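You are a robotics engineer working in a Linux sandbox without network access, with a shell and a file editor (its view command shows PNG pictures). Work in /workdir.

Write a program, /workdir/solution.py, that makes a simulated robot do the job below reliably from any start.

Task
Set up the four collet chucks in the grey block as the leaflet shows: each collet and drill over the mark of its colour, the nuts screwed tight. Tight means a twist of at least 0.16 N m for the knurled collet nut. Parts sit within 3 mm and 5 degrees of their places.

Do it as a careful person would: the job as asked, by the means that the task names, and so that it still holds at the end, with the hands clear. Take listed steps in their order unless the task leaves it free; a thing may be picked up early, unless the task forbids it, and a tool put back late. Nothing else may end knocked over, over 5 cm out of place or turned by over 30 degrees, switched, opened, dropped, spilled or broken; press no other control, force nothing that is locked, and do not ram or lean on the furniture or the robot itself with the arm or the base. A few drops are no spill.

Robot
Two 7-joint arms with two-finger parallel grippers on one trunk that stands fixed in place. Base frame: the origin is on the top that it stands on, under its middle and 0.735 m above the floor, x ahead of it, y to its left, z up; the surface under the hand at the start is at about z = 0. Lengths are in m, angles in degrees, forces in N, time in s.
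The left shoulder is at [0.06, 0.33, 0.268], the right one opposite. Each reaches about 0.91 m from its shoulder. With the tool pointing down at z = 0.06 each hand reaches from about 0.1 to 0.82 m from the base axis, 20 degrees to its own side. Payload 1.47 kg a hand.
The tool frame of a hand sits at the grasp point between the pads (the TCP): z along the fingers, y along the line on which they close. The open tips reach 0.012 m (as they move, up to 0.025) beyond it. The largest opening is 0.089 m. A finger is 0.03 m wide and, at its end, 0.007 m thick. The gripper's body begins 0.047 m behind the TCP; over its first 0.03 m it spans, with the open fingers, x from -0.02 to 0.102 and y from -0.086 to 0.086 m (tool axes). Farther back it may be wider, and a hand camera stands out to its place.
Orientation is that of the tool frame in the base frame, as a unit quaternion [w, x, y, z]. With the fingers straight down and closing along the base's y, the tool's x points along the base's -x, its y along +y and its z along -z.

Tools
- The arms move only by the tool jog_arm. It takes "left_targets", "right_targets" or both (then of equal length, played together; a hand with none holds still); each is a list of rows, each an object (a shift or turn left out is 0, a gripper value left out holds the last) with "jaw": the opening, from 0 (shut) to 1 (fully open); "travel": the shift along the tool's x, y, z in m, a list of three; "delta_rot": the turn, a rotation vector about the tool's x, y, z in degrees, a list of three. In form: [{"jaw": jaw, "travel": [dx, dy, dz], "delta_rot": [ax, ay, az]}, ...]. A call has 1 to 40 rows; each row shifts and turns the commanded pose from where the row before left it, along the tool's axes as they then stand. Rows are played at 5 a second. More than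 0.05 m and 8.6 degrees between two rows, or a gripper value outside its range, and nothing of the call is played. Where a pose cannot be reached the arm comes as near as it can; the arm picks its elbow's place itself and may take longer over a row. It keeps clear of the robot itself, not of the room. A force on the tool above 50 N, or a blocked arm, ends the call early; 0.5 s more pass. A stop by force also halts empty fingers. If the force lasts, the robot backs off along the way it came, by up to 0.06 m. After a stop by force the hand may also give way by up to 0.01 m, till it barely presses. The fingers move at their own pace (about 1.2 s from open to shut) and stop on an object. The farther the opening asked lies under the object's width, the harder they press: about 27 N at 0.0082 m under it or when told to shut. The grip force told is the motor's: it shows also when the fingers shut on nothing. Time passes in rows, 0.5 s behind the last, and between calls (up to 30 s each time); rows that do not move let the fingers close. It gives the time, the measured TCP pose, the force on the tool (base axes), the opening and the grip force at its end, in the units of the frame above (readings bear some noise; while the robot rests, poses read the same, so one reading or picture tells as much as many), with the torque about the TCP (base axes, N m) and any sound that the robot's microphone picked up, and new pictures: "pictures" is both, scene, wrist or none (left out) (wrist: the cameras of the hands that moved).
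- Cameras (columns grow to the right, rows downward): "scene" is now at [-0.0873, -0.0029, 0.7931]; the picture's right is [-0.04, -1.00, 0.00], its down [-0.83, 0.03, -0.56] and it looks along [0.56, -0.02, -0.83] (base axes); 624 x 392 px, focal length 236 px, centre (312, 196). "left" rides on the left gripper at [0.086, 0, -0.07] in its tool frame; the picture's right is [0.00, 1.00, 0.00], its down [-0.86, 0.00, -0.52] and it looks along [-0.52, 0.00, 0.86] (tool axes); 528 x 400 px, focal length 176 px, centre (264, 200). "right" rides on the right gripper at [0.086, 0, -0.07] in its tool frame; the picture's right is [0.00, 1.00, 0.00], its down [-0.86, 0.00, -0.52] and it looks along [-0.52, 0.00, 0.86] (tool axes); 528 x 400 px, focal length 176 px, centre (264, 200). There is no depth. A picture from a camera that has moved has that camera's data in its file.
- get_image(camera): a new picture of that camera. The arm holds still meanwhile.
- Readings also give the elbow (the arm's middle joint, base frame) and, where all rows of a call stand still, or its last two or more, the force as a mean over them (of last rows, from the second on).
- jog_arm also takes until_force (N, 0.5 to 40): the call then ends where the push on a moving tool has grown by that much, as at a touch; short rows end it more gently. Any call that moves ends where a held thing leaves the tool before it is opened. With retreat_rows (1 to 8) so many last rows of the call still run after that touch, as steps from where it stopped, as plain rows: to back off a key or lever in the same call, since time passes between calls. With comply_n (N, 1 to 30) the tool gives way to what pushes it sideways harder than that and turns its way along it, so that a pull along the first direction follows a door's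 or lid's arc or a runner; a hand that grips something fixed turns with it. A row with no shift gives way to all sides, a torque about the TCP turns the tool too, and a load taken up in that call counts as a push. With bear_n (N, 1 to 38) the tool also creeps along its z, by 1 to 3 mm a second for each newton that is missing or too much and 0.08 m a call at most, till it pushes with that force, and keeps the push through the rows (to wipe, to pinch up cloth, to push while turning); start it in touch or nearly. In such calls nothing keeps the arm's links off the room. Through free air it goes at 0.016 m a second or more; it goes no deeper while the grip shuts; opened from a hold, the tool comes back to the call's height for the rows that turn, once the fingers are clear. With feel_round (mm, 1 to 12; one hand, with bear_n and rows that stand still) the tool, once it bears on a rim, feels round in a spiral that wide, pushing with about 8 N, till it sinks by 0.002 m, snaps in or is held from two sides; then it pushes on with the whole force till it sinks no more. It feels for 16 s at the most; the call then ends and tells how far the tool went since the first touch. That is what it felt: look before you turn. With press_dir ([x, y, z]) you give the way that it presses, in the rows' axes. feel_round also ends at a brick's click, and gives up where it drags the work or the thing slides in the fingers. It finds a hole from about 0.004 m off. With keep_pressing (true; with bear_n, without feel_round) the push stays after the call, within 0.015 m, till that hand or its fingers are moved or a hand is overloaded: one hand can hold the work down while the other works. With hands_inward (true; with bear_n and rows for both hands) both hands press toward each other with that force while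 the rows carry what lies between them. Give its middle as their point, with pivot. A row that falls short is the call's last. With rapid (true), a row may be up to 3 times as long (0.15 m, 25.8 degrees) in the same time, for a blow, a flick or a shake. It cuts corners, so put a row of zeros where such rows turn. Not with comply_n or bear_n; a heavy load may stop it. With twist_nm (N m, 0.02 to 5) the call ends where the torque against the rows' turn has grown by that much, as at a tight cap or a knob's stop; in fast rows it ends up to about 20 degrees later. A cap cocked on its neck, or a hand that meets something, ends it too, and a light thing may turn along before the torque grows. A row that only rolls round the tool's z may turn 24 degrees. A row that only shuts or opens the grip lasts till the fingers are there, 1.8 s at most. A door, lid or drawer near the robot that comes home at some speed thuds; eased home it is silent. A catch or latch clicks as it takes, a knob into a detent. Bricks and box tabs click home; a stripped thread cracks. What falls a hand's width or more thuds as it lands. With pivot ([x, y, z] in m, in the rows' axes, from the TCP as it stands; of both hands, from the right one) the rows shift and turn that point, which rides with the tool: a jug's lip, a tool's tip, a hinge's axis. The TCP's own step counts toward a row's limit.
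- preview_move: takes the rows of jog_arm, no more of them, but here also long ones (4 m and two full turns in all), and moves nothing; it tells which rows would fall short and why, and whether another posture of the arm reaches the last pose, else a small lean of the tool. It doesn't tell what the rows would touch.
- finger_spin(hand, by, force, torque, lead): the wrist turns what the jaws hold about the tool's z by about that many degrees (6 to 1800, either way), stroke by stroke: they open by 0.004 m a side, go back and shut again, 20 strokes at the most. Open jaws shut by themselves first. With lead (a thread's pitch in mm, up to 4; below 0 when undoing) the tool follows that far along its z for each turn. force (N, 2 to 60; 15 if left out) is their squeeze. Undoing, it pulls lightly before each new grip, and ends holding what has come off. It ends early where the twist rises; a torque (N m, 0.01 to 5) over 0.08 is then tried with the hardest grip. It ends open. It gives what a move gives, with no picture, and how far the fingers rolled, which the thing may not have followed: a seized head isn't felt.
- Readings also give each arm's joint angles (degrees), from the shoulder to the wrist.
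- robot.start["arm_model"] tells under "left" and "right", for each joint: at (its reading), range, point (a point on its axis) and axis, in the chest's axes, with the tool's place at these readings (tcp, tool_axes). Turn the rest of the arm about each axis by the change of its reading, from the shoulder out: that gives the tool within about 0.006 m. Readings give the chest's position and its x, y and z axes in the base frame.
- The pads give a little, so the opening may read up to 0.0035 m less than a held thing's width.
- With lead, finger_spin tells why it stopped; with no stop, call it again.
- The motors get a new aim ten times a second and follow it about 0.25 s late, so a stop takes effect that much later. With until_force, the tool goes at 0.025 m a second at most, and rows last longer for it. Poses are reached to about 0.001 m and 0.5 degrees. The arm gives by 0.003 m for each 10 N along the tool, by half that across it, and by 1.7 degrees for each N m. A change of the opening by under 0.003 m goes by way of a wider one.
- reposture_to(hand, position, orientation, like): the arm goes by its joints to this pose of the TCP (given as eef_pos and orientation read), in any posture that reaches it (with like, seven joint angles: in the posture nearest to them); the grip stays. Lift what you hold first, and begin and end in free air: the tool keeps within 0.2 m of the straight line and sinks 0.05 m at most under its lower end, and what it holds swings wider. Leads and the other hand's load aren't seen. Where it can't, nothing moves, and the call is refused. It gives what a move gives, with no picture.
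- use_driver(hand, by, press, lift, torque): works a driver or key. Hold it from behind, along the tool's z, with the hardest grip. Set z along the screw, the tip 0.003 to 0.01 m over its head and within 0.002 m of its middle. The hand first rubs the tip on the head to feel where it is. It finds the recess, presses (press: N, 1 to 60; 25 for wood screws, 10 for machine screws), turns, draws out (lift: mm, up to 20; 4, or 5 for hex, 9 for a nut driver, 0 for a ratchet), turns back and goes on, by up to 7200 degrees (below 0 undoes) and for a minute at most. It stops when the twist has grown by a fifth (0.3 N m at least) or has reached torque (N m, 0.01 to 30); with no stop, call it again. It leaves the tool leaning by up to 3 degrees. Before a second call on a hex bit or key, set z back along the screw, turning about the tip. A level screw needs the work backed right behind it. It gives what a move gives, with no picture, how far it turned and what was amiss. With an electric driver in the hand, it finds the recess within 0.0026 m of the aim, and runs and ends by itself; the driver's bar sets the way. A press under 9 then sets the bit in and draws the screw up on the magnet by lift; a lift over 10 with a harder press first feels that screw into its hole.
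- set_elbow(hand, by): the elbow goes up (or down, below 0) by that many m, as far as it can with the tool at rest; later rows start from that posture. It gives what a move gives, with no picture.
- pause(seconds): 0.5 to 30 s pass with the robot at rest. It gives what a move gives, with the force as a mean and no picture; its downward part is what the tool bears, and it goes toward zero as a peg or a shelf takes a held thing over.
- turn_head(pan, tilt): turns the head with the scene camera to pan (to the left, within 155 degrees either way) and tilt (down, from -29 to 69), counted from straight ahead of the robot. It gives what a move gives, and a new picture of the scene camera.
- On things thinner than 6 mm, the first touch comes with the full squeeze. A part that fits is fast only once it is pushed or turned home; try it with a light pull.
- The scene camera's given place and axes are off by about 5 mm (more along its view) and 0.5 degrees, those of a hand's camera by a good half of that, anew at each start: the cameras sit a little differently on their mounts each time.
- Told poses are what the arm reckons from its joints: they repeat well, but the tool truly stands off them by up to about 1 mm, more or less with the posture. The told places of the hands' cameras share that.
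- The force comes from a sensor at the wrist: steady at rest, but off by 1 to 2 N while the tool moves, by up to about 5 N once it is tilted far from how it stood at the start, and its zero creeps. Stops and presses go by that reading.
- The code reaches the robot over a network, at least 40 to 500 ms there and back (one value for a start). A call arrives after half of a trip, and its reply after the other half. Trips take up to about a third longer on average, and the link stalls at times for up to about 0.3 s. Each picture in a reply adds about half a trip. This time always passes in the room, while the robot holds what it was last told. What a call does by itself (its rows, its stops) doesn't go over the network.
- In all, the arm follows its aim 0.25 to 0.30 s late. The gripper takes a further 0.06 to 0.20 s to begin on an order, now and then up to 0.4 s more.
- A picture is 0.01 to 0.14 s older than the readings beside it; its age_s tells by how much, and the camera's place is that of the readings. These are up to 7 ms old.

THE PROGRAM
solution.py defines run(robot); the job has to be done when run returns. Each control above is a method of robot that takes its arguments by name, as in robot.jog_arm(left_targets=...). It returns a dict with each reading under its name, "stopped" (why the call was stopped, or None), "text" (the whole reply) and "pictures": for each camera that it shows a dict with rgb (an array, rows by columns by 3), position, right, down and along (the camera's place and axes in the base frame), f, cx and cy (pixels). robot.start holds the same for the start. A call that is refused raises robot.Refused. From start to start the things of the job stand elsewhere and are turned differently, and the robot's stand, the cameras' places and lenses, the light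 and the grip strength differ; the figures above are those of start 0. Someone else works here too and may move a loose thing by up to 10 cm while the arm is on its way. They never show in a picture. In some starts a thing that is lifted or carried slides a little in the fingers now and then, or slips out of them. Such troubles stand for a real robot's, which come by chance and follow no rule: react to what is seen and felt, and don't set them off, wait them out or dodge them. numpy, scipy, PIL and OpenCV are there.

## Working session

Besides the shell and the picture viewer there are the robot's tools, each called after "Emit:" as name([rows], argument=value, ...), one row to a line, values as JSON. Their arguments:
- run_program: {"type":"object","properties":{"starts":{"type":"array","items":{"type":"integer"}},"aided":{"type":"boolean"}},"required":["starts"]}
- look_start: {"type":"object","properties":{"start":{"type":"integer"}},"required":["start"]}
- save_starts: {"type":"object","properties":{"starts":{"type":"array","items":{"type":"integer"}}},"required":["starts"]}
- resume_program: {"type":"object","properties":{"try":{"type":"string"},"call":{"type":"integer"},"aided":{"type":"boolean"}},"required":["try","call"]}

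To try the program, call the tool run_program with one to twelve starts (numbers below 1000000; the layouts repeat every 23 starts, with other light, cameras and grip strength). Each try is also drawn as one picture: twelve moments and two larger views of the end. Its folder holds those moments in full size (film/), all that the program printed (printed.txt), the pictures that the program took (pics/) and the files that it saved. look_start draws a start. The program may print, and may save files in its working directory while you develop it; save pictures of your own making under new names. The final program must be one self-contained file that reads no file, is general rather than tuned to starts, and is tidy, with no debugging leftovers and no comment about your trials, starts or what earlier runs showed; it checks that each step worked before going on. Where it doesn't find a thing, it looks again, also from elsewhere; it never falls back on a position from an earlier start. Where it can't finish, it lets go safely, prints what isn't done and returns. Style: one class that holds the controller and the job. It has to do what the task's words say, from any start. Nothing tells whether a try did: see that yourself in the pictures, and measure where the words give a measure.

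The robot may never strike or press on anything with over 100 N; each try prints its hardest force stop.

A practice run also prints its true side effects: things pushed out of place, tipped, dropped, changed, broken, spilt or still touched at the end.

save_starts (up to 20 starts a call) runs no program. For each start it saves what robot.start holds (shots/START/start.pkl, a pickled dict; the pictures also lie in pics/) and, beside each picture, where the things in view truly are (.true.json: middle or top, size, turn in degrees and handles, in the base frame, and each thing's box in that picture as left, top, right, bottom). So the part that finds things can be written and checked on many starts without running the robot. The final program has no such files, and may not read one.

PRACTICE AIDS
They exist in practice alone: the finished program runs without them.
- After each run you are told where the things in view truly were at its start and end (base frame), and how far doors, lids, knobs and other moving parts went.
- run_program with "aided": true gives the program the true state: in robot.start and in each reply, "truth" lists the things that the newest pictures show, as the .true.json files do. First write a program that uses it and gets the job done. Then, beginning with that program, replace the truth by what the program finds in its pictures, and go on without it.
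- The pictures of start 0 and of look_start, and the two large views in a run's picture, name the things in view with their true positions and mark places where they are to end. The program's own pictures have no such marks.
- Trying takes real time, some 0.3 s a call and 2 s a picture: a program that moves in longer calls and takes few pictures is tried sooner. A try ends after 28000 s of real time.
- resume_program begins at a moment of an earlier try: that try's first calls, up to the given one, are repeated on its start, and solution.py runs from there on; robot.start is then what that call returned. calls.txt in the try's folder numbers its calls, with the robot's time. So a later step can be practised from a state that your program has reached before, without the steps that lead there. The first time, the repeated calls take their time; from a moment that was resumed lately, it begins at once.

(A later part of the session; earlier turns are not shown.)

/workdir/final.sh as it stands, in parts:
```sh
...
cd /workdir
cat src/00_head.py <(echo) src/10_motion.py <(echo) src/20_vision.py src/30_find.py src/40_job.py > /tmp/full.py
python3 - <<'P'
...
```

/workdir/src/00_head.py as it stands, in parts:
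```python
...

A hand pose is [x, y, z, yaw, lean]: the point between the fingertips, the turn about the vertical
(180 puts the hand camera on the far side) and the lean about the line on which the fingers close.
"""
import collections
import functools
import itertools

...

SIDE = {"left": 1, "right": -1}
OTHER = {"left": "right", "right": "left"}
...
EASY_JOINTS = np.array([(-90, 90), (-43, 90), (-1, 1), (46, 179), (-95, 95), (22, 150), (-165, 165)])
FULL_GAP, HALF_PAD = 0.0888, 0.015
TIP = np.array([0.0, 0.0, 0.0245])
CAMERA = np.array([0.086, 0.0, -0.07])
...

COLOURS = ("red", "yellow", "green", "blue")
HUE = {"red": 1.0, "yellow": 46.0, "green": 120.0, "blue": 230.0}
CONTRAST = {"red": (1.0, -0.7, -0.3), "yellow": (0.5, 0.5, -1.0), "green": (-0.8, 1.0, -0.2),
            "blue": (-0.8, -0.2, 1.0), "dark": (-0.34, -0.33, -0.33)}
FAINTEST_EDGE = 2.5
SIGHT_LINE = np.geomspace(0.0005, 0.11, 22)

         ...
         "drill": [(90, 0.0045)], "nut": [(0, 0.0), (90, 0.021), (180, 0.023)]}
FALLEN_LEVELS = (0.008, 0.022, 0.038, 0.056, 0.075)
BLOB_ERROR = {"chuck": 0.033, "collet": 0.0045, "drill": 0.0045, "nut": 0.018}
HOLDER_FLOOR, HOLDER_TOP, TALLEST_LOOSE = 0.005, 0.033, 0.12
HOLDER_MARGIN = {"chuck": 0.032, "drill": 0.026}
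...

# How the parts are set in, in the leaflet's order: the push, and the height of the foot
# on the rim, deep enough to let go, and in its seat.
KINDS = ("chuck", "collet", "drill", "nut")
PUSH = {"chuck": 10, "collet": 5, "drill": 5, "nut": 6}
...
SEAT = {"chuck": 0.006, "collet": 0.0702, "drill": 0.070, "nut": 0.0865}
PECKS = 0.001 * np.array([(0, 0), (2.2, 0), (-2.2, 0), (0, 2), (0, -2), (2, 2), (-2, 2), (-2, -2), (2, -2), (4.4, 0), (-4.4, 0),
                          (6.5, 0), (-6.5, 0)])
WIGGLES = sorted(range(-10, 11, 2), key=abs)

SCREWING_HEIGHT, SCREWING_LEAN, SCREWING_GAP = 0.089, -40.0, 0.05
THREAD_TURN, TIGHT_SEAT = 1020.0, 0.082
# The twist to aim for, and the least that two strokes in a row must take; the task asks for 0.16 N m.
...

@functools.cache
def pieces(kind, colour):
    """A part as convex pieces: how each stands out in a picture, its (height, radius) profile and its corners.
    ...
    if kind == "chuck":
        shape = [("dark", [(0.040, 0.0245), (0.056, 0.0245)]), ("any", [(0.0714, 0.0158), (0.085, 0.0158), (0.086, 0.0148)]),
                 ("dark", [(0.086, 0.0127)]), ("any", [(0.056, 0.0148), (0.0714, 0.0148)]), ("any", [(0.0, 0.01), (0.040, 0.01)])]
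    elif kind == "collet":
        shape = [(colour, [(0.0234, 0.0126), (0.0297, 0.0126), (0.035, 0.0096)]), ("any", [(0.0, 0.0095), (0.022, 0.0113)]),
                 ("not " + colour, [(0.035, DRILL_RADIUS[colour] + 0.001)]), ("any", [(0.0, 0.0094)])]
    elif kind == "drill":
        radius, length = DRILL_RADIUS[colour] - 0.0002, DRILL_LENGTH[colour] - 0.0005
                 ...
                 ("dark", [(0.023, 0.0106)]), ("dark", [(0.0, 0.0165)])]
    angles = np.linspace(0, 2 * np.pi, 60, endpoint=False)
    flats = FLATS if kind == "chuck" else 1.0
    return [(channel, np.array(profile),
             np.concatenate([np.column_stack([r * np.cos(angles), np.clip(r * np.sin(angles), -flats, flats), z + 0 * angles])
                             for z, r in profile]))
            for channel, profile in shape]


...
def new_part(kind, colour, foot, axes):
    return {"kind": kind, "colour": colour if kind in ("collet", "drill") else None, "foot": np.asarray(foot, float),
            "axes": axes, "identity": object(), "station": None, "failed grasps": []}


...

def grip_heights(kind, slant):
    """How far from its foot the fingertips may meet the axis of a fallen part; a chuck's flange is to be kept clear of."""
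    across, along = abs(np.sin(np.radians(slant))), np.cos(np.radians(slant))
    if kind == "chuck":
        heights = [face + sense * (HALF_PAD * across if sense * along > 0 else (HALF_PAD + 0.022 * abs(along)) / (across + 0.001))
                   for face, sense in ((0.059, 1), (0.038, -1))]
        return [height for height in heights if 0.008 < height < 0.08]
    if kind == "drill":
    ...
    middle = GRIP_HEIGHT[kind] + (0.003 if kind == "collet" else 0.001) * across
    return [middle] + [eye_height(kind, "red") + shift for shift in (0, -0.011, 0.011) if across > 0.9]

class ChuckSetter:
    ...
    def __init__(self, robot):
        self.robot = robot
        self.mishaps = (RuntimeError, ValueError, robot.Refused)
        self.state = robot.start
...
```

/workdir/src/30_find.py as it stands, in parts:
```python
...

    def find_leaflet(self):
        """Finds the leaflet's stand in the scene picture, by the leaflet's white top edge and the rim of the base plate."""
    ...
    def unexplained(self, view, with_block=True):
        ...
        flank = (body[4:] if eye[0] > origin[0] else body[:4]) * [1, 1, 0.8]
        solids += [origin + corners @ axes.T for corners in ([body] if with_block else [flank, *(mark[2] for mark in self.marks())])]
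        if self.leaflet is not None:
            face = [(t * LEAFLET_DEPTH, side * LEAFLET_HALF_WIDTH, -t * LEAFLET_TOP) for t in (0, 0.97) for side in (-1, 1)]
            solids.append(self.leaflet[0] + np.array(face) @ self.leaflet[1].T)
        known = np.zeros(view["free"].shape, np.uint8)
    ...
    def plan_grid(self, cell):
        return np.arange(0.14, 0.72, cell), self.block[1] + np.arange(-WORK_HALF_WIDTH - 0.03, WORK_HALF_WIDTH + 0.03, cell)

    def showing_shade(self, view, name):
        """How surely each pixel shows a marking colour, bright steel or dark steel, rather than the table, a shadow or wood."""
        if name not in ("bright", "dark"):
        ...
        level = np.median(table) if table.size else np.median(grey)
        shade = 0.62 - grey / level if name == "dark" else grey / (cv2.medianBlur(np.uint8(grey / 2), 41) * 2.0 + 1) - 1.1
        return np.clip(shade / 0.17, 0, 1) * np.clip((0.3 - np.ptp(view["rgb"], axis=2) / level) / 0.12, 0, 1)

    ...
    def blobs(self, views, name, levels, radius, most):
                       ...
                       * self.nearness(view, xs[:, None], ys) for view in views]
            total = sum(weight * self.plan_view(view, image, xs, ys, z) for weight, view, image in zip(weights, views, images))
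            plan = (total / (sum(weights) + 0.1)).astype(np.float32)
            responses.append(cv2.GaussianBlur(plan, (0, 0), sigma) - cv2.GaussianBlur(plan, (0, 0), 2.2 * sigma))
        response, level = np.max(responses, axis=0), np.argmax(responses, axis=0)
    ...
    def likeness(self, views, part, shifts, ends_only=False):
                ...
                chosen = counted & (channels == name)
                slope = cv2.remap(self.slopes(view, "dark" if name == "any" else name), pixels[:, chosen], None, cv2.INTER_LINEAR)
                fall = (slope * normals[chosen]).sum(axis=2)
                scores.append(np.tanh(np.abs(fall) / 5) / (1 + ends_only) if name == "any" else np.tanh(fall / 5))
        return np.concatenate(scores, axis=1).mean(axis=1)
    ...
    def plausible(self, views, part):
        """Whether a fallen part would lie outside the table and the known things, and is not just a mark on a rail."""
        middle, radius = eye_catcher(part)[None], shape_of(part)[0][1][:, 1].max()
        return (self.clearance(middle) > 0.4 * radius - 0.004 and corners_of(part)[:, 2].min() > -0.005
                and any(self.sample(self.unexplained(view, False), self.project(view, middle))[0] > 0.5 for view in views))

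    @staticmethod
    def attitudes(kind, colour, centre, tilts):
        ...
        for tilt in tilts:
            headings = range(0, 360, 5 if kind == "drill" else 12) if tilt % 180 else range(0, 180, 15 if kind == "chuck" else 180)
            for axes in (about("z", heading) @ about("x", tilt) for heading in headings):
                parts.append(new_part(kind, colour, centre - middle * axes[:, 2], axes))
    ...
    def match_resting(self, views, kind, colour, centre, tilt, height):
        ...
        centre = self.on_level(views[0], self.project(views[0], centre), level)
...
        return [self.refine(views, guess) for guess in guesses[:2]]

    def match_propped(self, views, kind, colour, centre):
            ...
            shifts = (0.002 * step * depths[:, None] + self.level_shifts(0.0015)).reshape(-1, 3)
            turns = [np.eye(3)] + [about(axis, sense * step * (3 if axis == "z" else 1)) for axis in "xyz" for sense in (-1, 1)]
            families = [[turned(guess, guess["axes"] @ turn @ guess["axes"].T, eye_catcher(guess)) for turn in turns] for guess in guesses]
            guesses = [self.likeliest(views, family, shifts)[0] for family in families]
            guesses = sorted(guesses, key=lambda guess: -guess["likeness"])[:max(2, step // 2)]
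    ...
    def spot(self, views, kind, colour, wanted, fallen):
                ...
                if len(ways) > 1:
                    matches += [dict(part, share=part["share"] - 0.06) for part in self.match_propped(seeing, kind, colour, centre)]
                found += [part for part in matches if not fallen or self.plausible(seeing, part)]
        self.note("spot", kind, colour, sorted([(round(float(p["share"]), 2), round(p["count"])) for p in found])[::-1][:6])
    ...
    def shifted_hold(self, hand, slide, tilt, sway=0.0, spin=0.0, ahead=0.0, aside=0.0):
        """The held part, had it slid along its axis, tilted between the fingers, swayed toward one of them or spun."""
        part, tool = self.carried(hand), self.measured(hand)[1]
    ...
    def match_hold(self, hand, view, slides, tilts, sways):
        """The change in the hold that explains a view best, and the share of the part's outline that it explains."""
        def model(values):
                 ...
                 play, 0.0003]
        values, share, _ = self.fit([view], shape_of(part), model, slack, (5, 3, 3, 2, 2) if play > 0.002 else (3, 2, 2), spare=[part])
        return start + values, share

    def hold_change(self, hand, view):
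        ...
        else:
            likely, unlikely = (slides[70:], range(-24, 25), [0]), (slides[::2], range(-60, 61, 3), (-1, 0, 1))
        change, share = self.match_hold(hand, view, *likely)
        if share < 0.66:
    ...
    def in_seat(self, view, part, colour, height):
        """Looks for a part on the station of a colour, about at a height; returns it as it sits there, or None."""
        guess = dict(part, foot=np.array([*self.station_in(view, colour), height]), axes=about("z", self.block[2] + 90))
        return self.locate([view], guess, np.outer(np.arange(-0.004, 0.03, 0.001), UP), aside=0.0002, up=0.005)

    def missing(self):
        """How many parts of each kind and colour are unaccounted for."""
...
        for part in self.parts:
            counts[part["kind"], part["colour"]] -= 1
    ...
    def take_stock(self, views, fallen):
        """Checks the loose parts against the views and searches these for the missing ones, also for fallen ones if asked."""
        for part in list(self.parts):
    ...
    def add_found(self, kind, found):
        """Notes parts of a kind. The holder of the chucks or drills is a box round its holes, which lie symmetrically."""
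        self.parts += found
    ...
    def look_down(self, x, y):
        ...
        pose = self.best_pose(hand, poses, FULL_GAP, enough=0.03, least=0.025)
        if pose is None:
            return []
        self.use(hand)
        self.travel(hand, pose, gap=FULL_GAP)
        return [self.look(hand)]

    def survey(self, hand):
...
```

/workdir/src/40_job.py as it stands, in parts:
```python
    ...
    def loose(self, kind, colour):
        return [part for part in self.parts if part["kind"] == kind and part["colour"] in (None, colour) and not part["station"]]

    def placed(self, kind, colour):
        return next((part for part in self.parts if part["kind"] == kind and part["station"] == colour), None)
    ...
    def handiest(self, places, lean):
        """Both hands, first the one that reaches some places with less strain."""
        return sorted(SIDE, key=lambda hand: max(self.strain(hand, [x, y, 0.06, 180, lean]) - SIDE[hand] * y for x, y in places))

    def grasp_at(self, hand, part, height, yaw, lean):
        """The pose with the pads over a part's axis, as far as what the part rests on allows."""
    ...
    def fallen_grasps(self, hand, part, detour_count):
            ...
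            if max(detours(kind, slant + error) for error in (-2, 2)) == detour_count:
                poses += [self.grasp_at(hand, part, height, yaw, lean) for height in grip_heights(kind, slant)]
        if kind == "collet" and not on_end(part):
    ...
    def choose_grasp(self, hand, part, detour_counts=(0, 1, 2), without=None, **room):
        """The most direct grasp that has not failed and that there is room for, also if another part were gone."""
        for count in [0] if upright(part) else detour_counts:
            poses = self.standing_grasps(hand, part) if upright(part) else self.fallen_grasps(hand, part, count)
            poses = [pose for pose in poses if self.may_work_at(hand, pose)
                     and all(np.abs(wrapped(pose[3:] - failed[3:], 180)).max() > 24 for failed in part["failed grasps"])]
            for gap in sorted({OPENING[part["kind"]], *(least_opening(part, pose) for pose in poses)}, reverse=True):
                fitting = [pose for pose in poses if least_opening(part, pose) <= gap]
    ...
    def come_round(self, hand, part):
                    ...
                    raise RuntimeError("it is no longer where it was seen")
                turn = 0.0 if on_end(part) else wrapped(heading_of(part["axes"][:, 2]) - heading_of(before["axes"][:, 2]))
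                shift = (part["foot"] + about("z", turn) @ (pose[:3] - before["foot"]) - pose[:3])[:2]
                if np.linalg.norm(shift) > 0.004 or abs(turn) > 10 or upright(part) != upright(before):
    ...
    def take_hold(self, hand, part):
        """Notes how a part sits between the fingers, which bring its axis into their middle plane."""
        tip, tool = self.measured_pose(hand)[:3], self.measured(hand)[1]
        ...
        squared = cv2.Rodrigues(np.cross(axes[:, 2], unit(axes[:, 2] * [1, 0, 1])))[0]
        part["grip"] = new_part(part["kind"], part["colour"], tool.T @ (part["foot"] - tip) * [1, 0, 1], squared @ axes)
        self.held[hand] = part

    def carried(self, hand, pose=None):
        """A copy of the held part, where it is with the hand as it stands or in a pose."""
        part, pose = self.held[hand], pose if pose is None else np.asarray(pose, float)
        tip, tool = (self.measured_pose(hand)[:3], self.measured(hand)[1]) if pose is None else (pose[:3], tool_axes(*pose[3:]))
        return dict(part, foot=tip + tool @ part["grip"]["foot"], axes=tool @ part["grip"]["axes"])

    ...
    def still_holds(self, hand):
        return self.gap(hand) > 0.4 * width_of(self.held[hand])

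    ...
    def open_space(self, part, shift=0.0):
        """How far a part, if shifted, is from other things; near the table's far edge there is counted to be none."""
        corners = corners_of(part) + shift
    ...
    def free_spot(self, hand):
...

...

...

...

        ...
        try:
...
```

```bash
cd /workdir && rm -rf src_v8; cp -r src src_v8 && python3 - <<'E'
exec(open('dev/ed.py').read())
sub('src/00_head.py',
("""A hand pose is [x, y, z, yaw, lean]: the point between the fingertips, the turn about the vertical
(180 puts the hand camera on the far side) and the lean about the line on which the fingers close.
""","""A hand pose is [x, y, z, yaw, lean]: the point between the fingertips, the turn about the vertical
(180 puts the hand camera on the far side) and the lean about the line on which the fingers close.
A part is a dict with its kind, its colour, its foot and axes (z runs from the foot to the head) and, once it is
set in, its station: the hole of the block with the mark of that colour. A view is a picture with its camera's data.
"""),
('''SIDE = {"left": 1''','''# Measures of the robot.
SIDE = {"left": 1'''),
('''COLOURS = ("red"''','''# How the colours look in a picture.
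COLOURS = ("red"'''),
('''FALLEN_LEVELS = (''','''# The heights at which fallen parts are looked for, and how far a part may be from the blob that it makes.
FALLEN_LEVELS = ('''),
('''HOLDER_FLOOR, HOLDER_TOP''','''
# Measures of the holders, the leaflet's stand and the table round the block.
HOLDER_FLOOR, HOLDER_TOP'''),
("""# How the parts are set in, in the leaflet's order: the push, and the height of the foot
# on the rim, deep enough to let go, and in its seat.
""","""# How the parts are set in, in the leaflet's order: the push, the room left under them on the way, and the height
# of the foot on the rim, deep enough to let go, and in its seat.
"""),
("""PECKS = 0.001 * np.array([(0, 0), (2.2, 0), (-2.2, 0), (0, 2), (0, -2), (2, 2), (-2, 2), (-2, -2), (2, -2), (4.4, 0), (-4.4, 0),
                          (6.5, 0), (-6.5, 0)])
""","""# The offsets with which a hole is felt for, and the turns with which a chuck's flats are.
PECKS = 0.001 * np.array([(0, 0), (2.2, 0), (-2.2, 0), (0, 2), (0, -2), (2, 2), (-2, 2), (-2, -2), (2, -2),
                          (4.4, 0), (-4.4, 0), (6.5, 0), (-6.5, 0)])
"""),
("""SCREWING_HEIGHT, SCREWING_LEAN""","""# How the nuts are screwed down.
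SCREWING_HEIGHT, SCREWING_LEAN"""),
("""THREAD_TURN, TIGHT_SEAT = 1020.0, 0.082""","""THREAD_TURN, MOST_TURN, TIGHT_SEAT = 1020.0, 1600.0, 0.082"""),
("""        shape = [("dark", [(0.040, 0.0245), (0.056, 0.0245)]), ("any", [(0.0714, 0.0158), (0.085, 0.0158), (0.086, 0.0148)]),
                 ("dark", [(0.086, 0.0127)]), ("any", [(0.056, 0.0148), (0.0714, 0.0148)]), ("any", [(0.0, 0.01), (0.040, 0.01)])]
""","""        shape = [("dark", [(0.040, 0.0245), (0.056, 0.0245)]),
                 ("any", [(0.0714, 0.0158), (0.085, 0.0158), (0.086, 0.0148)]), ("dark", [(0.086, 0.0127)]),
                 ("any", [(0.056, 0.0148), (0.0714, 0.0148)]), ("any", [(0.0, 0.01), (0.040, 0.01)])]
"""),
("""        shape = [(colour, [(0.0234, 0.0126), (0.0297, 0.0126), (0.035, 0.0096)]), ("any", [(0.0, 0.0095), (0.022, 0.0113)]),
""","""        shape = [(colour, [(0.0234, 0.0126), (0.0297, 0.0126), (0.035, 0.0096)]),
                 ("any", [(0.0, 0.0095), (0.022, 0.0113)]),
"""),
("""    angles = np.linspace(0, 2 * np.pi, 60, endpoint=False)
    flats = FLATS if kind == "chuck" else 1.0
    return [(channel, np.array(profile),
             np.concatenate([np.column_stack([r * np.cos(angles), np.clip(r * np.sin(angles), -flats, flats), z + 0 * angles])
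                             for z, r in profile]))
            for channel, profile in shape]
""","""    flats = FLATS if kind == "chuck" else np.inf
    return [(channel, np.array(profile), np.concatenate([ring(height, radius, flats) for height, radius in profile]))
            for channel, profile in shape]
"""),
("""@functools.cache
def pieces""","""def ring(height, radius, flats):
    \"\"\"Points round the z axis, on a circle that is cut off by two flats.\"\"\"
    angles = np.linspace(0, 2 * np.pi, RING_POINTS, endpoint=False)
    x, y = radius * np.cos(angles), np.clip(radius * np.sin(angles), -flats, flats)
    return np.column_stack([x, y, np.full(RING_POINTS, height)])


@functools.cache
def pieces"""),
("FAINTEST_EDGE = 2.5\n","FAINTEST_EDGE, RING_POINTS = 2.5, 60\n"),
("""    return {"kind": kind, "colour": colour if kind in ("collet", "drill") else None, "foot": np.asarray(foot, float),
            "axes": axes, "identity": object(), "station": None, "failed grasps": []}
""","""    return {"kind": kind, "colour": colour, "foot": np.asarray(foot, float), "axes": axes,
            "identity": object(), "station": None, "stood at": None, "failed grasps": []}
"""),
('''def grip_heights(kind, slant):
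    """How far from its foot the fingertips may meet the axis of a fallen part; a chuck's flange is to be kept clear of."""
    across, along = abs(np.sin(np.radians(slant))), np.cos(np.radians(slant))
    if kind == "chuck":
        heights = [face + sense * (HALF_PAD * across if sense * along > 0 else (HALF_PAD + 0.022 * abs(along)) / (across + 0.001))
                   for face, sense in ((0.059, 1), (0.038, -1))]
''','''def grip_heights(part, slant):
    """How far from its foot the fingertips may meet the axis of a fallen part, clear of a chuck's flange."""
    kind, across, along = part["kind"], abs(np.sin(np.radians(slant))), np.cos(np.radians(slant))
    if kind == "chuck":
        leaning_away, leaning_over = HALF_PAD * across, (HALF_PAD + 0.022 * abs(along)) / (across + 0.001)
        heights = [face + sense * (leaning_away if sense * along > 0 else leaning_over)
                   for face, sense in ((0.059, 1), (0.038, -1))]
'''),
('eye_height(kind, "red")','eye_height(kind, part["colour"])'),
("(RuntimeError, ValueError, robot.Refused)","(RuntimeError, ValueError, cv2.error, robot.Refused)"),
)
sub('src/10_motion.py',
("""            slope = np.arctan2(wrist[2] - UPPER_ARM * np.sin(rise), np.hypot(*wrist[:2]) - UPPER_ARM * np.cos(rise)) - FOREARM_CRANK
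""","""            outward, upward = np.hypot(*wrist[:2]) - UPPER_ARM * np.cos(rise), wrist[2] - UPPER_ARM * np.sin(rise)
            slope = np.arctan2(upward, outward) - FOREARM_CRANK
"""),
("""        return np.degrees([-side * heading, pitch, 0.0, np.pi / 2 - pitch - slope, -side * roll, np.arccos(forearm @ along),
                           -side * angle_between(offset, ahead, along)])
""","""        return np.degrees([-side * heading, pitch, 0.0, np.pi / 2 - pitch - slope, -side * roll,
                           np.arccos(forearm @ along), -side * angle_between(offset, ahead, along)])
"""),
("""        edge = self.leaflet[0] - self.shoulder(hand) + np.outer(np.linspace(-1, 1, 21) * LEAFLET_HALF_WIDTH, self.leaflet[1][:, 1])
""","""        top, axes = self.leaflet
        edge = top - self.shoulder(hand) + np.outer(np.linspace(-1, 1, 21) * LEAFLET_HALF_WIDTH, axes[:, 1])
"""),
("""                    pieces = int(max(np.linalg.norm(shift) / 0.049, np.linalg.norm(rotation) / 8.45)) + 1
""","""                    needed = int(max(np.linalg.norm(shift) / LONGEST_ROW, np.linalg.norm(rotation) / WIDEST_ROW)) + 1
"""),
("np.round(shift / pieces, 4), np.round(rotation / pieces, 1)","np.round(shift / needed, 4), np.round(rotation / needed, 1)"),
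("""                    position, axes = position + axes @ shift, axes @ Rotation.from_rotvec(rotation, degrees=True).as_matrix()
                    if pieces == 1:
""","""                    position = position + axes @ shift
                    axes = axes @ Rotation.from_rotvec(rotation, degrees=True).as_matrix()
                    if needed == 1:
"""),
("""            lines = [np.linspace(a, b, int(abs(b - a) / (0.008 if wide else 0.004)) + 2) for a, b in zip(low, high)]
""","""            spacing = 0.008 if wide else 0.004
            lines = [np.linspace(a, b, int(abs(b - a) / spacing) + 2) for a, b in zip(low, high)]
"""),
)
sub('src/00_head.py',("FULL_GAP, HALF_PAD = 0.0888, 0.015\n","LONGEST_ROW, WIDEST_ROW = 0.049, 8.45\nFULL_GAP, HALF_PAD = 0.0888, 0.015\n"))
sub('src/20_vision.py',
('''        """Points (in the thing's frame) along the outlines of its pieces, with their normals in the picture and channels."""''',
 '''        """Points (in a thing's frame) along its pieces' outlines, their normals in the picture and their channels."""'''),
("""            if len(profile) == 1 and (eye[2] - profile[0, 0]) * (1 if profile[0, 0] else -1) < 0.2 * np.linalg.norm(eye):
""","""            if len(profile) == 1 and (eye[2] - profile[0, 0] if profile[0, 0] else -eye[2]) < 0.2 * np.linalg.norm(eye):
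"""),
("""                near = (round(heading_of(eye) / 6) + np.arange(-14, 15)) % 60
                loop = np.append(near[::-1], near + 60)
""","""                near = (round(heading_of(eye) * RING_POINTS / 360) + np.arange(-14, 15)) % RING_POINTS
                loop = np.append(near[::-1], near + RING_POINTS)
"""),
("""                    seen &= ~((np.hypot(rays[..., 0], rays[..., 1]) < radius) & (np.abs(rays[..., 1]) < extent[:, 1].max())).any(axis=1)
""","""                    inside = np.hypot(rays[..., 0], rays[..., 1]) < radius
                    seen &= ~(inside & (np.abs(rays[..., 1]) < extent[:, 1].max())).any(axis=1)
"""),
("""        values, share, count = self.fit(views, self.marks(), self.block_model, [0.05, 0.05, 20] + [0.01] * 3 + [0.02] * 3,
                                        reaches=(12, 8, 5, 3, 2, 2))
""","""        slack = [0.05, 0.05, 20] + [0.01] * 3 + [0.02] * 3
        values, share, _ = self.fit(views, self.marks(), self.block_model, slack, reaches=(12, 8, 5, 3, 2, 2))
"""),
("np.degrees(values[6:]), share, count)","np.degrees(values[6:]), share)"),
("change, share, count = self.fit([view]","change, _, count = self.fit([view]"),
)
method('src/30_find.py','find_leaflet','''
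    def spot_leaflet(self, picture):
        """Searches a scene picture for the leaflet's white top edge and its base plate; returns the top's pose."""
        shades = np.log(cv2.GaussianBlur(np.asarray(picture["rgb"], np.float32), (0, 0), 0.6) + 10)
        axes = np.array([picture["right"], picture["down"], picture["along"]]).T
        grid = np.meshgrid(np.arange(0.04, 0.26, 0.003), np.arange(-0.15, 0.15, 0.004), LEAFLET_TOP)
        tops = np.stack(grid, -1).reshape(-1, 1, 3)
        edge = np.outer(np.linspace(-0.95, 0.95, 20), [0, LEAFLET_HALF_WIDTH, 0])
        flank = np.outer(np.linspace(0.01 - LEAFLET_HEEL, 0.07, 8), [1, 0, 0])
        flank += [0, LEAFLET_HALF_WIDTH - 0.005, -LEAFLET_TOP]

        def steps(yaw, points, across):
            sides = []
            for side in (points, points + across):
                local = (tops + side @ about("z", yaw).T - picture["position"]) @ axes
                pixels = [picture["cx"], picture["cy"]] + picture["f"] * local[..., :2] / local[..., 2:]
                sides.append(cv2.remap(shades, np.float32(pixels), None, cv2.INTER_LINEAR))
            return sides[0] - sides[1]

        def score(yaw):
            rims = [steps(yaw, flank * [1, side, 1], [0, 0.01 * side, 0]) for side in (-1, 1)]
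            rims.append(steps(yaw, edge[::2] - [LEAFLET_HEEL - 0.006, 0, LEAFLET_TOP], [-0.012, 0, 0]))
            return (np.clip(steps(yaw, edge, [-0.008, 0, 0]).min(axis=2), -0.03, 0.25).sum(axis=1)
                    + np.minimum(np.linalg.norm(np.hstack(rims), axis=2), 0.25).sum(axis=1))

        best = max(np.arange(-20, 20, 0.8), key=lambda yaw: score(yaw).max())
        self.note("leaflet", score(best).max(), tops[score(best).argmax(), 0] * 1000, best)
        return (tops[score(best).argmax(), 0], about("z", best)) if score(best).max() > 6 else None

    def find_leaflet(self):
        """Looks for the leaflet's stand, which the arms must keep clear of, if need be with the head turned."""
        found = self.spot_leaflet(self.robot.get_image(camera="scene")["pictures"]["scene"])
        for pan in (0, 15, -15):
            found = found or self.spot_leaflet(self.robot.turn_head(pan=pan, tilt=62)["pictures"]["scene"])
        self.leaflet = found or self.leaflet
''')
sub('src/30_find.py',
("""        solids += [origin + corners @ axes.T for corners in ([body] if with_block else [flank, *(mark[2] for mark in self.marks())])]
""","""        block = [body] if with_block else [flank, *(corners for _, _, corners in self.marks())]
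        solids += [origin + corners @ axes.T for corners in block]
"""),
("""            face = [(t * LEAFLET_DEPTH, side * LEAFLET_HALF_WIDTH, -t * LEAFLET_TOP) for t in (0, 0.97) for side in (-1, 1)]
""","""            face = [(down * LEAFLET_DEPTH, side * LEAFLET_HALF_WIDTH, -down * LEAFLET_TOP)
                    for down in (0, 0.97) for side in (-1, 1)]
"""),
("""        return np.arange(0.14, 0.72, cell), self.block[1] + np.arange(-WORK_HALF_WIDTH - 0.03, WORK_HALF_WIDTH + 0.03, cell)
""","""        half = WORK_HALF_WIDTH + 0.03
        return np.arange(0.14, 0.72, cell), self.block[1] + np.arange(-half, half, cell)
"""),
("""How surely each pixel shows a marking colour, bright steel or dark steel, rather than the table, a shadow or wood.""",
 """How surely each pixel shows a marking colour, bright or dark steel, and not the table, a shadow or wood."""),
("""        shade = 0.62 - grey / level if name == "dark" else grey / (cv2.medianBlur(np.uint8(grey / 2), 41) * 2.0 + 1) - 1.1
""","""        if name == "dark":
            shade = 0.62 - grey / level
        else:
            shade = grey / (cv2.medianBlur(np.uint8(grey / 2), 41) * 2.0 + 1) - 1.1
"""),
("""            total = sum(weight * self.plan_view(view, image, xs, ys, z) for weight, view, image in zip(weights, views, images))
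""","""            total = sum(weight * self.plan_view(view, image, xs, ys, z)
                        for weight, view, image in zip(weights, views, images))
"""),
("""                slope = cv2.remap(self.slopes(view, "dark" if name == "any" else name), pixels[:, chosen], None, cv2.INTER_LINEAR)
                fall = (slope * normals[chosen]).sum(axis=2)
""","""                slopes = self.slopes(view, "dark" if name == "any" else name)
                fall = (cv2.remap(slopes, pixels[:, chosen], None, cv2.INTER_LINEAR) * normals[chosen]).sum(axis=2)
"""),
('''        """Whether a fallen part would lie outside the table and the known things, and is not just a mark on a rail."""
''','''        """Whether a fallen part would lie outside the table and the known things, and is not a mark on a rail."""
'''),
("""        return (self.clearance(middle) > 0.4 * radius - 0.004 and corners_of(part)[:, 2].min() > -0.005
                and any(self.sample(self.unexplained(view, False), self.project(view, middle))[0] > 0.5 for view in views))
""","""        if self.clearance(middle) < 0.4 * radius - 0.004 or corners_of(part)[:, 2].min() < -0.005:
            return False
        return any(self.sample(self.unexplained(view, False), self.project(view, middle))[0] > 0.5 for view in views)
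"""),
("""            headings = range(0, 360, 5 if kind == "drill" else 12) if tilt % 180 else range(0, 180, 15 if kind == "chuck" else 180)
""","""            if tilt % 180:
                headings = range(0, 360, 5 if kind == "drill" else 12)
            else:
                headings = range(0, 180, 15) if kind == "chuck" else [0]
"""),
("""        guesses = self.likeliest(views, self.attitudes(kind, colour, centre, [tilt]), self.level_shifts(BLOB_ERROR[kind]))
""","""        guesses = self.attitudes(kind, colour, centre, [tilt])
        guesses = self.likeliest(views, guesses, self.level_shifts(BLOB_ERROR[kind]))
"""),
("""            turns = [np.eye(3)] + [about(axis, sense * step * (3 if axis == "z" else 1)) for axis in "xyz" for sense in (-1, 1)]
            families = [[turned(guess, guess["axes"] @ turn @ guess["axes"].T, eye_catcher(guess)) for turn in turns] for guess in guesses]
""","""            turns = [about(axis, sense * step * (3 if axis == "z" else 1)) for axis in "xyz" for sense in (-1, 1)]
            families = [[turned(guess, guess["axes"] @ turn @ guess["axes"].T, eye_catcher(guess))
                         for turn in (np.eye(3), *turns)] for guess in guesses]
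"""),
("""                    matches += [dict(part, share=part["share"] - 0.06) for part in self.match_propped(seeing, kind, colour, centre)]
""","""                    propped = self.match_propped(seeing, kind, colour, centre)
                    matches += [dict(part, share=part["share"] - 0.06) for part in propped]
"""),
('''        """The held part, had it slid along its axis, tilted between the fingers, swayed toward one of them or spun."""''',
 '''        """The held part, had it slid along its axis, tilted between the fingers, swayed toward one or spun."""'''),
('''        """The change in the hold that explains a view best, and the share of the part's outline that it explains."""''',
 '''        """The change in the hold that explains a view best, and the share of the outline that it explains."""'''),
("""        values, share, _ = self.fit([view], shape_of(part), model, slack, (5, 3, 3, 2, 2) if play > 0.002 else (3, 2, 2), spare=[part])
""","""        reaches = (5, 3, 3, 2, 2) if play > 0.002 else (3, 2, 2)
        values, share, _ = self.fit([view], shape_of(part), model, slack, reaches, spare=[part])
"""),
("""            likely, unlikely = (slides[70:], range(-24, 25), [0]), (slides[::2], range(-60, 61, 3), (-1, 0, 1))
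""","""            likely = slides[slides > -0.0201], range(-24, 25), [0]
            unlikely = slides[::2], range(-60, 61, 3), (-1, 0, 1)
"""),
("""        guess = dict(part, foot=np.array([*self.station_in(view, colour), height]), axes=about("z", self.block[2] + 90))
""","""        guess = dict(part, foot=np.array([*self.station_in(view, colour), height]), axes=self.seated_axes())
"""),
("""        counts = {("nut", None): 4, ("chuck", None): 4, **{pair: 1 for pair in itertools.product(("collet", "drill"), COLOURS)}}
""","""        counts = {("nut", None): 4, ("chuck", None): 4}
        counts.update({pair: 1 for pair in itertools.product(("collet", "drill"), COLOURS)})
"""),
("""Checks the loose parts against the views and searches these for the missing ones, also for fallen ones if asked.""",
 """Checks the loose parts against the views, and searches for the missing ones, if asked also as fallen."""),
("""Notes parts of a kind. The holder of the chucks or drills is a box round its holes, which lie symmetrically.""",
 """Takes in parts of a kind. The chucks' or drills' holder is a box round its holes, which lie evenly."""),
)
sub('src/20_vision.py',('''    def marks(self):''','''    def seated_axes(self):
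        return about("z", self.block[2] + 90)

    def marks(self):'''))
sub('src/40_job.py',
("""        return [part for part in self.parts if part["kind"] == kind and part["colour"] in (None, colour) and not part["station"]]
""","""        return [part for part in self.parts
                if part["kind"] == kind and part["colour"] in (None, colour) and not part["station"]]
"""),
("""        return sorted(SIDE, key=lambda hand: max(self.strain(hand, [x, y, 0.06, 180, lean]) - SIDE[hand] * y for x, y in places))
""","""        return sorted(SIDE, key=lambda hand: max(self.strain(hand, [x, y, 0.06, 180, lean]) - SIDE[hand] * y
                                                 for x, y in places))
"""),
("grip_heights(kind, slant)","grip_heights(part, slant)"),
("""                turn = 0.0 if on_end(part) else wrapped(heading_of(part["axes"][:, 2]) - heading_of(before["axes"][:, 2]))
""","""                turn = heading_of(part["axes"][:, 2]) - heading_of(before["axes"][:, 2])
                turn = 0.0 if on_end(part) else wrapped(turn)
"""),
('''"""Notes how a part sits''','''"""Records how a part sits'''),
("""        part["grip"] = new_part(part["kind"], part["colour"], tool.T @ (part["foot"] - tip) * [1, 0, 1], squared @ axes)
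""","""        foot = tool.T @ (part["foot"] - tip) * [1, 0, 1]
        part["grip"] = new_part(part["kind"], part["colour"], foot, squared @ axes)
"""),
("""        part, pose = self.held[hand], pose if pose is None else np.asarray(pose, float)
        tip, tool = (self.measured_pose(hand)[:3], self.measured(hand)[1]) if pose is None else (pose[:3], tool_axes(*pose[3:]))
""","""        if pose is None:
            tip, tool = self.measured_pose(hand)[:3], self.measured(hand)[1]
        else:
            tip, tool = np.asarray(pose[:3], float), tool_axes(*pose[3:])
        part = self.held[hand]
"""),
("""How far a part, if shifted, is from other things; near the table's far edge there is counted to be none.""",
 """How far a part, if shifted, is from other things; the table's far edge counts as having no space."""),
("""        spots = [self.block[:2] + [x, SIDE[hand] * y] for x in np.arange(-0.04, 0.17, 0.025) for y in np.arange(-0.09, 0.38, 0.03)]
""","""        spots = [self.block[:2] + [x, SIDE[hand] * y]
                 for x in np.arange(-0.04, 0.17, 0.025) for y in np.arange(-0.09, 0.38, 0.03)]
"""),
("""                    grasp = self.choose_grasp(hand, part, [int(tilt_of(part) > 170)], enough=margin / 2, least=margin / 2)
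""","""                    detour_count = int(tilt_of(part) > 170)
                    grasp = self.choose_grasp(hand, part, [detour_count], enough=margin / 2, least=margin / 2)
"""),
("""Rolls or slides a hemmed-in part toward the open, with shut fingertips resting on it; returns whether it could.""",
 """Rolls or slides a hemmed-in part toward the open under the shut fingertips; returns whether it could."""),
("""                start, end = (np.array([*(crest + far * way[:2]), top, easy + wrapped(heading_of(way) + turn - easy), 0])
                              for far in (ahead, 0.028 - ahead))
                if all(self.may_work_at(hand, pose) and self.reaches(hand, pose) and self.room(pose, points, [part]) > 0.001
                       for pose in (start, end)):
""","""                yaw = easy + wrapped(heading_of(way) + turn - easy)
                start, end = (np.array([*(crest + far * way[:2]), top, yaw, 0]) for far in (ahead, 0.028 - ahead))
                if all(self.may_work_at(hand, pose) and self.reaches(hand, pose)
                       and self.room(pose, points, [part]) > 0.001 for pose in (start, end)):
"""),
("""Brings the held part over a station; returns the hand's yaw and the station's place as seen from there.""",
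 """Brings the held part over a station; returns the hand's yaw and the station's place as seen now."""),
("""Lowers the held part into its seat, feeling round for it if need be; returns whether it was felt to bottom.""",
 """Lowers the held part into its seat, feeling round if need be; returns whether it was felt to bottom."""),
("""        part.update(station=colour, foot=np.array([*self.station(colour), SEAT[part["kind"]]]), axes=about("z", self.block[2] + 90))
""","""        part.update(station=colour, foot=np.append(self.station(colour), SEAT[part["kind"]]), axes=self.seated_axes())
"""),
("""        points, own = self.hand_points(SCREWING_GAP), [self.placed(kind, colour) for kind in ("chuck", "collet", "nut")]
""","""        points = self.hand_points(SCREWING_GAP)
        own = [self.placed(kind, colour) for kind in ("chuck", "collet", "nut")]
"""),
("total < 1600","total < MOST_TURN"),
)
method('src/40_job.py','bring','''
    def make_room(self, parts, colour):
        """Makes room to take one of some hemmed-in parts, by moving a neighbour aside or else the part itself."""
        neighbours = [other for other in self.parts if other["kind"] in ("collet", "nut") and not other["station"]]
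        for part, other in itertools.product(parts, neighbours):
            if 0 < np.linalg.norm(other["foot"] - part["foot"]) < 0.13:
                hand = self.choose_hand(part, colour, without=other) and self.choose_hand(other, colour)
                if hand:
                    self.pick(hand, other)
                    self.put_down(hand, self.free_spot(hand))
                    return
        part = parts[0]
        self.last_seen = part["foot"][:2]
        part["failed grasps"].clear()
        if upright(part) or not self.drag(part):
            self.attempts[part["kind"], colour] += 3
            raise RuntimeError("there is no room to take it")

    def bring(self, kind, colour):
        """Takes a part to the station of a colour or, if that takes several steps, does the next of them."""
        def can_wait(part):
            return upright(part) and all(np.hypot(*(part["foot"][:2] - self.station(mark))) > 0.04 for mark in COLOURS)

        parts = sorted(self.loose(kind, colour), key=lambda part: (can_wait(part), -part["foot"][1]))
        for part in parts:
            hand = self.choose_hand(part, colour)
            if hand:
                self.pick(hand, part)
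                if part["stood at"] is None and detours(kind, self.slant(hand)):
                    self.put_down(hand, self.free_spot(hand))
                else:
                    self.set_in(hand, colour)
                return
        self.make_room(parts, colour)
''')
method('src/40_job.py','recover','''
    def put_back(self, hand):
        """Puts a part that is still held back where it stood, or on a free spot."""
        if self.still_holds(hand):
            pose = self.held[hand]["stood at"]
            self.put_down(hand, self.free_spot(hand) if pose is None else pose)

    def withdraw(self, hand):
        """Lowers a part that is still held on to what is under it, lets go and lifts the hand."""
        if self.still_holds(hand):
            with contextlib.suppress(*self.mishaps):
                self.lower(hand, 0.02, 4)
        if self.held[hand]:
            self.forget(self.carried(hand))
            self.held[hand] = None
        if self.state[hand + "_finger_force"] > 3:
            self.set_gap(hand, self.gap(hand) + 0.012)
        if self.pose[hand][2] < 0.19:
            self.move(hand, at_height(self.pose[hand], 0.2), step=0.02)

    def recover(self):
        """After a mishap, leaves both hands empty and above everything."""
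        for hand, step in itertools.product(SIDE, (self.put_back, self.withdraw)):
            try:
                step(hand)
            except self.mishaps as mishap:
                print("Freeing the %s hand: %s" % (hand, mishap))
''')
method('src/40_job.py','report','''
    def report(self):
        undone = ["the %s at the %s mark is not set" % pair
                  for pair in itertools.product(KINDS, COLOURS) if not self.placed(*pair)]
        undone += ["the nut at the %s mark is not tight" % colour for colour in COLOURS if colour not in self.tight]
        print("Not done: %s." % "; ".join(undone) if undone else "All four chucks are set up and their nuts are tight.")
''')
sub('src/40_job.py',
("""        return self.gap(hand) > 0.4 * width_of(self.held[hand])""","""        return self.held[hand] is not None and self.gap(hand) > 0.4 * width_of(self.held[hand])"""),
("""            print("Stopped: %s" % mishap)
""","""            print("Stopped: %s" % mishap)
            self.recover()
"""),
("self.attempts[kind, colour] < 12]","self.attempts[kind, colour] < MOST_ATTEMPTS]"),
)
sub('src/00_head.py',("import collections\n","import collections\nimport contextlib\n"),
('WIGGLES = sorted(range(-10, 11, 2), key=abs)\n','WIGGLES = sorted(range(-10, 11, 2), key=abs)\nMOST_ATTEMPTS = 12\n'))
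E
./final.sh; awk 'length>120{print FNR": "length": "$0}' solution.py
```

```text
1740 solution.py
639: 121:         return (np.abs(wrapped(hue - HUE[colour])) < spread) & (saturation > least) & (value > 0.14) & (view["free"] > 0)
756: 122:         maps = np.array([cv2.GaussianBlur(self.plan_view(view, self.painted(view, colour), xs, ys, RAIL_TOP), (0, 0), 1.2)
793: 124:         for along, z, yaw in ((0.05, 0.15, 175), (0.0, 0.10, 105), (-0.06, 0.09, 150), (0.06, 0.09, 210), (0.0, 0.10, 255)):
1290: 121:                      and all(np.abs(wrapped(pose[3:] - failed[3:], 180)).max() > 24 for failed in part["failed grasps"])]
1460: 122:         yaws = [self.flats_along_rails(hand, yaw) for yaw in (90, 270)] if part["kind"] == "chuck" else range(90, 271, 10)
1671: 122:                 if not self.reaches(hand, pose) or self.strain(hand, pose) > most or self.room(pose, points, own) < 0.004:
```

```bash
cd /workdir && python3 - <<'E'
exec(open('dev/ed.py').read())
sub('src/00_head.py',("""HUE = {"red": 1.0, "yellow": 46.0, "green": 120.0, "blue": 230.0}
""","""PAINT = {"red": (1, 14, 0.42), "yellow": (46, 10, 0.55), "green": (120, 45, 0.3), "blue": (230, 24, 0.36)}
"""),
("# How the colours look in a picture.\n","# How the colours look in a picture: hue, its spread and least saturation; the mix of channels that brings each out.\n"))
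sub('src/20_vision.py',
("""        spread, least = {"red": (14, 0.42), "yellow": (10, 0.55), "green": (45, 0.3), "blue": (24, 0.36)}[colour]
        return (np.abs(wrapped(hue - HUE[colour])) < spread)""","""        middle, spread, least = PAINT[colour]
        return (np.abs(wrapped(hue - middle)) < spread)"""),
("""        maps = np.array([cv2.GaussianBlur(self.plan_view(view, self.painted(view, colour), xs, ys, RAIL_TOP), (0, 0), 1.2)
                         for colour in COLOURS])
""","""        plans = [self.plan_view(view, self.painted(view, colour), xs, ys, RAIL_TOP) for colour in COLOURS]
        maps = np.array([cv2.GaussianBlur(plan, (0, 0), 1.2) for plan in plans])
"""),
("""        views = []
        for along, z, yaw in ((0.05, 0.15, 175), (0.0, 0.10, 105), (-0.06, 0.09, 150), (0.06, 0.09, 210), (0.0, 0.10, 255)):
""","""        views = []
        stands = ((0.05, 0.18, 175), (0.0, 0.13, 105), (-0.06, 0.12, 150), (0.06, 0.12, 210), (0.0, 0.13, 255))
        for along, z, yaw in stands:
"""),("[x, y, z + 0.03, yaw, 0]","[x, y, z, yaw, 0]"))
sub('src/40_job.py',
("""also if another part were gone.\"\"\"
""","""also if another part were gone.\"\"\"
        def untried(pose):
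            return all(np.abs(wrapped(pose[3:] - failed[3:], 180)).max() > 24 for failed in part["failed grasps"])

"""),
("""            poses = [pose for pose in poses if self.may_work_at(hand, pose)
                     and all(np.abs(wrapped(pose[3:] - failed[3:], 180)).max() > 24 for failed in part["failed grasps"])]
""","""            poses = [pose for pose in poses if self.may_work_at(hand, pose) and untried(pose)]
"""),
("""        part = self.held[hand]
        yaws = [self.flats_along_rails(hand, yaw) for yaw in (90, 270)] if part["kind"] == "chuck" else range(90, 271, 10)
""","""        \"\"\"The easiest yaw at which there is room to set the held part in.\"\"\"
        part, yaws = self.held[hand], range(90, 271, 10)
        if part["kind"] == "chuck":
            yaws = [self.flats_along_rails(hand, yaw) for yaw in (90, 270)]
"""),
("""                if not self.reaches(hand, pose) or self.strain(hand, pose) > most or self.room(pose, points, own) < 0.004:
""","""                if (not self.reaches(hand, pose) or self.strain(hand, pose) > most
                        or self.room(pose, points, own) < 0.004):
"""))
E
./final.sh; awk 'length>120{print FNR": "length": "$0}' solution.py
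cat > dev/lint.py <<'E'
import ast,re,collections,builtins
s=open('solution.py').read(); t=ast.parse(s)
W=collections.Counter(re.findall(r'\w+',s))
for n in ast.walk(t):
    if isinstance(n,ast.FunctionDef):
        if not re.search(r'(?<!def )\b%s\b'%n.name,s): print('unused def',n.name)
        st={x.id for x in ast.walk(n) if isinstance(x,ast.Name) and isinstance(x.ctx,ast.Store)}|{a.arg for a in n.args.args}
        ld={x.id for x in ast.walk(n) if isinstance(x,ast.Name) and isinstance(x.ctx,ast.Load)}
        if st-ld-{'_','self'}: print('unused',n.name,st-ld-{'_','self'})
        top={x.name for x in t.body if isinstance(x,ast.FunctionDef)}|set(dir(builtins))
        if st&top-{'_'}: print('shadow',n.name,st&top)
for n in t.body:
    if isinstance(n,ast.Assign):
        for x in ast.walk(n.targets[0]):
            if isinstance(x,ast.Name) and W[x.id]<2: print('unused const',x.id)
import solution,symtable
def walk(st):
    for y in st.get_symbols():
        if y.is_global() and y.is_referenced() and not hasattr(solution,y.get_name()) and not hasattr(builtins,y.get_name()): print('UNDEFINED',st.get_name(),y.get_name())
    for c in st.get_children(): walk(c)
walk(symtable.symtable(s,'s','exec'))
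for a in set(re.findall(r'self\.(\w+)',s)):
    if not hasattr(solution.ChuckSetter,a) and not re.search(r'self\.%s = '%a,s): print('NO ATTR',a)
E
PYTHONPATH=. python3 dev/lint.py
cat > /tmp/main.py <<'E'
def run(robot):
    J=make(robot); J.note=print; J.unwind(); J.find_leaflet()
    for pan in (0,15,-15): J.spot_leaflet(robot.turn_head(pan=pan,tilt=62)["pictures"]["scene"])
E
./build.sh /tmp/main.py
```

```text
1746 solution.py
unused def __init__Traceback (most recent call last):
  File "/workdir/dev/lint.py", line 16, in <module>
    import solution,symtable
  File "/workdir/solution.py", line 13, in <module>
    import cv2
ModuleNotFoundError: No module named 'cv2'
```

Emit:
run_program(starts=[1033], aided=true)

```text
start 1033: the program ran to its end; ended at 30 s after 8 calls; force stops 0; side effects: none; picture: runs/041_start1033/film.png
truly, at the start (base frame, m): collet chuck middle [0.497, -0.383, 0.048], turned 147.0 degrees; six millimetre collet middle [0.519, 0.137, 0.018], turned 111.0 degrees; six millimetre drill middle [0.348, 0.135, 0.05], turned 76.0 degrees; collet chuck middle [0.516, -0.301, 0.048], turned 97.0 degrees; eight millimetre collet middle [0.383, 0.306, 0.018], turned 93.0 degrees; eight millimetre drill middle [0.366, 0.209, 0.053], turned 76.0 degrees; collet chuck middle [0.419, -0.365, 0.048], turned 177.0 degrees; ten millimetre collet middle [0.443, 0.263, 0.018], turned 92.0 degrees; ten millimetre drill middle [0.338, 0.098, 0.056], turned 76.0 degrees; collet chuck middle [0.438, -0.283, 0.048], turned 42.0 degrees; twelve millimetre collet middle [0.503, 0.205, 0.018], turned 73.0 degrees; twelve millimetre drill middle [0.357, 0.172, 0.059], turned 76.0 degrees; knurled collet nut middle [0.508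, -0.179, 0.012], turned 3.0 degrees; knurled collet nut middle [0.494, -0.108, 0.012], turned 0.0 degrees; knurled collet nut middle [0.556, -0.016, 0.012], turned -1.0 degrees; knurled collet nut middle [0.524, 0.056, 0.012], turned 28.0 degrees
truly, at the end (base frame, m): collet chuck middle [0.497, -0.383, 0.048], turned 147.0 degrees; six millimetre collet middle [0.519, 0.137, 0.018], turned 111.0 degrees; six millimetre drill middle [0.348, 0.135, 0.05], turned 76.0 degrees; collet chuck middle [0.516, -0.301, 0.048], turned 97.0 degrees; eight millimetre collet middle [0.383, 0.306, 0.018], turned 93.0 degrees; eight millimetre drill middle [0.366, 0.209, 0.053], turned 76.0 degrees; collet chuck middle [0.419, -0.365, 0.048], turned 177.0 degrees; ten millimetre collet middle [0.443, 0.263, 0.018], turned 92.0 degrees; ten millimetre drill middle [0.338, 0.098, 0.056], turned 76.0 degrees; collet chuck middle [0.438, -0.283, 0.048], turned 42.0 degrees; twelve millimetre collet middle [0.503, 0.205, 0.018], turned 73.0 degrees; twelve millimetre drill middle [0.357, 0.172, 0.059], turned 76.0 degrees; knurled collet nut middle [0.508, -0.179, 0.012], turned 3.0 degrees; knurled collet nut middle [0.494, -0.108, 0.012], turned 0.0 degrees; knurled collet nut middle [0.556, -0.016, 0.012], turned -1.0 degrees; knurled collet nut middle [0.524, 0.056, 0.012], turned 28.0 degrees
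leaflet 11.219383 [136.  50. 265.] 0.8000000000000185
leaflet 11.24253 [136.  46. 265.] 1.7763568394002505e-14
leaflet 11.229404 [136.  46. 265.] 0.8000000000000185
leaflet 10.988984 [139.  46. 265.] 0.8000000000000185
```

```bash
cd /workdir && sed -i 's/^import solution,symtable/import sys; sys.path.insert(0,"."); import solution,symtable/' dev/lint.py && ./final.sh && python3 dev/lint.py; sed -i 's/^SEED=.*/SEED=2; CHANCE=dict(chuck=.3,collet=.3,drill=.35,nut=.3)/' dev/m_drop.py; ./build.sh dev/m_drop.py
```

```text
1746 solution.py
unused def __init__
```

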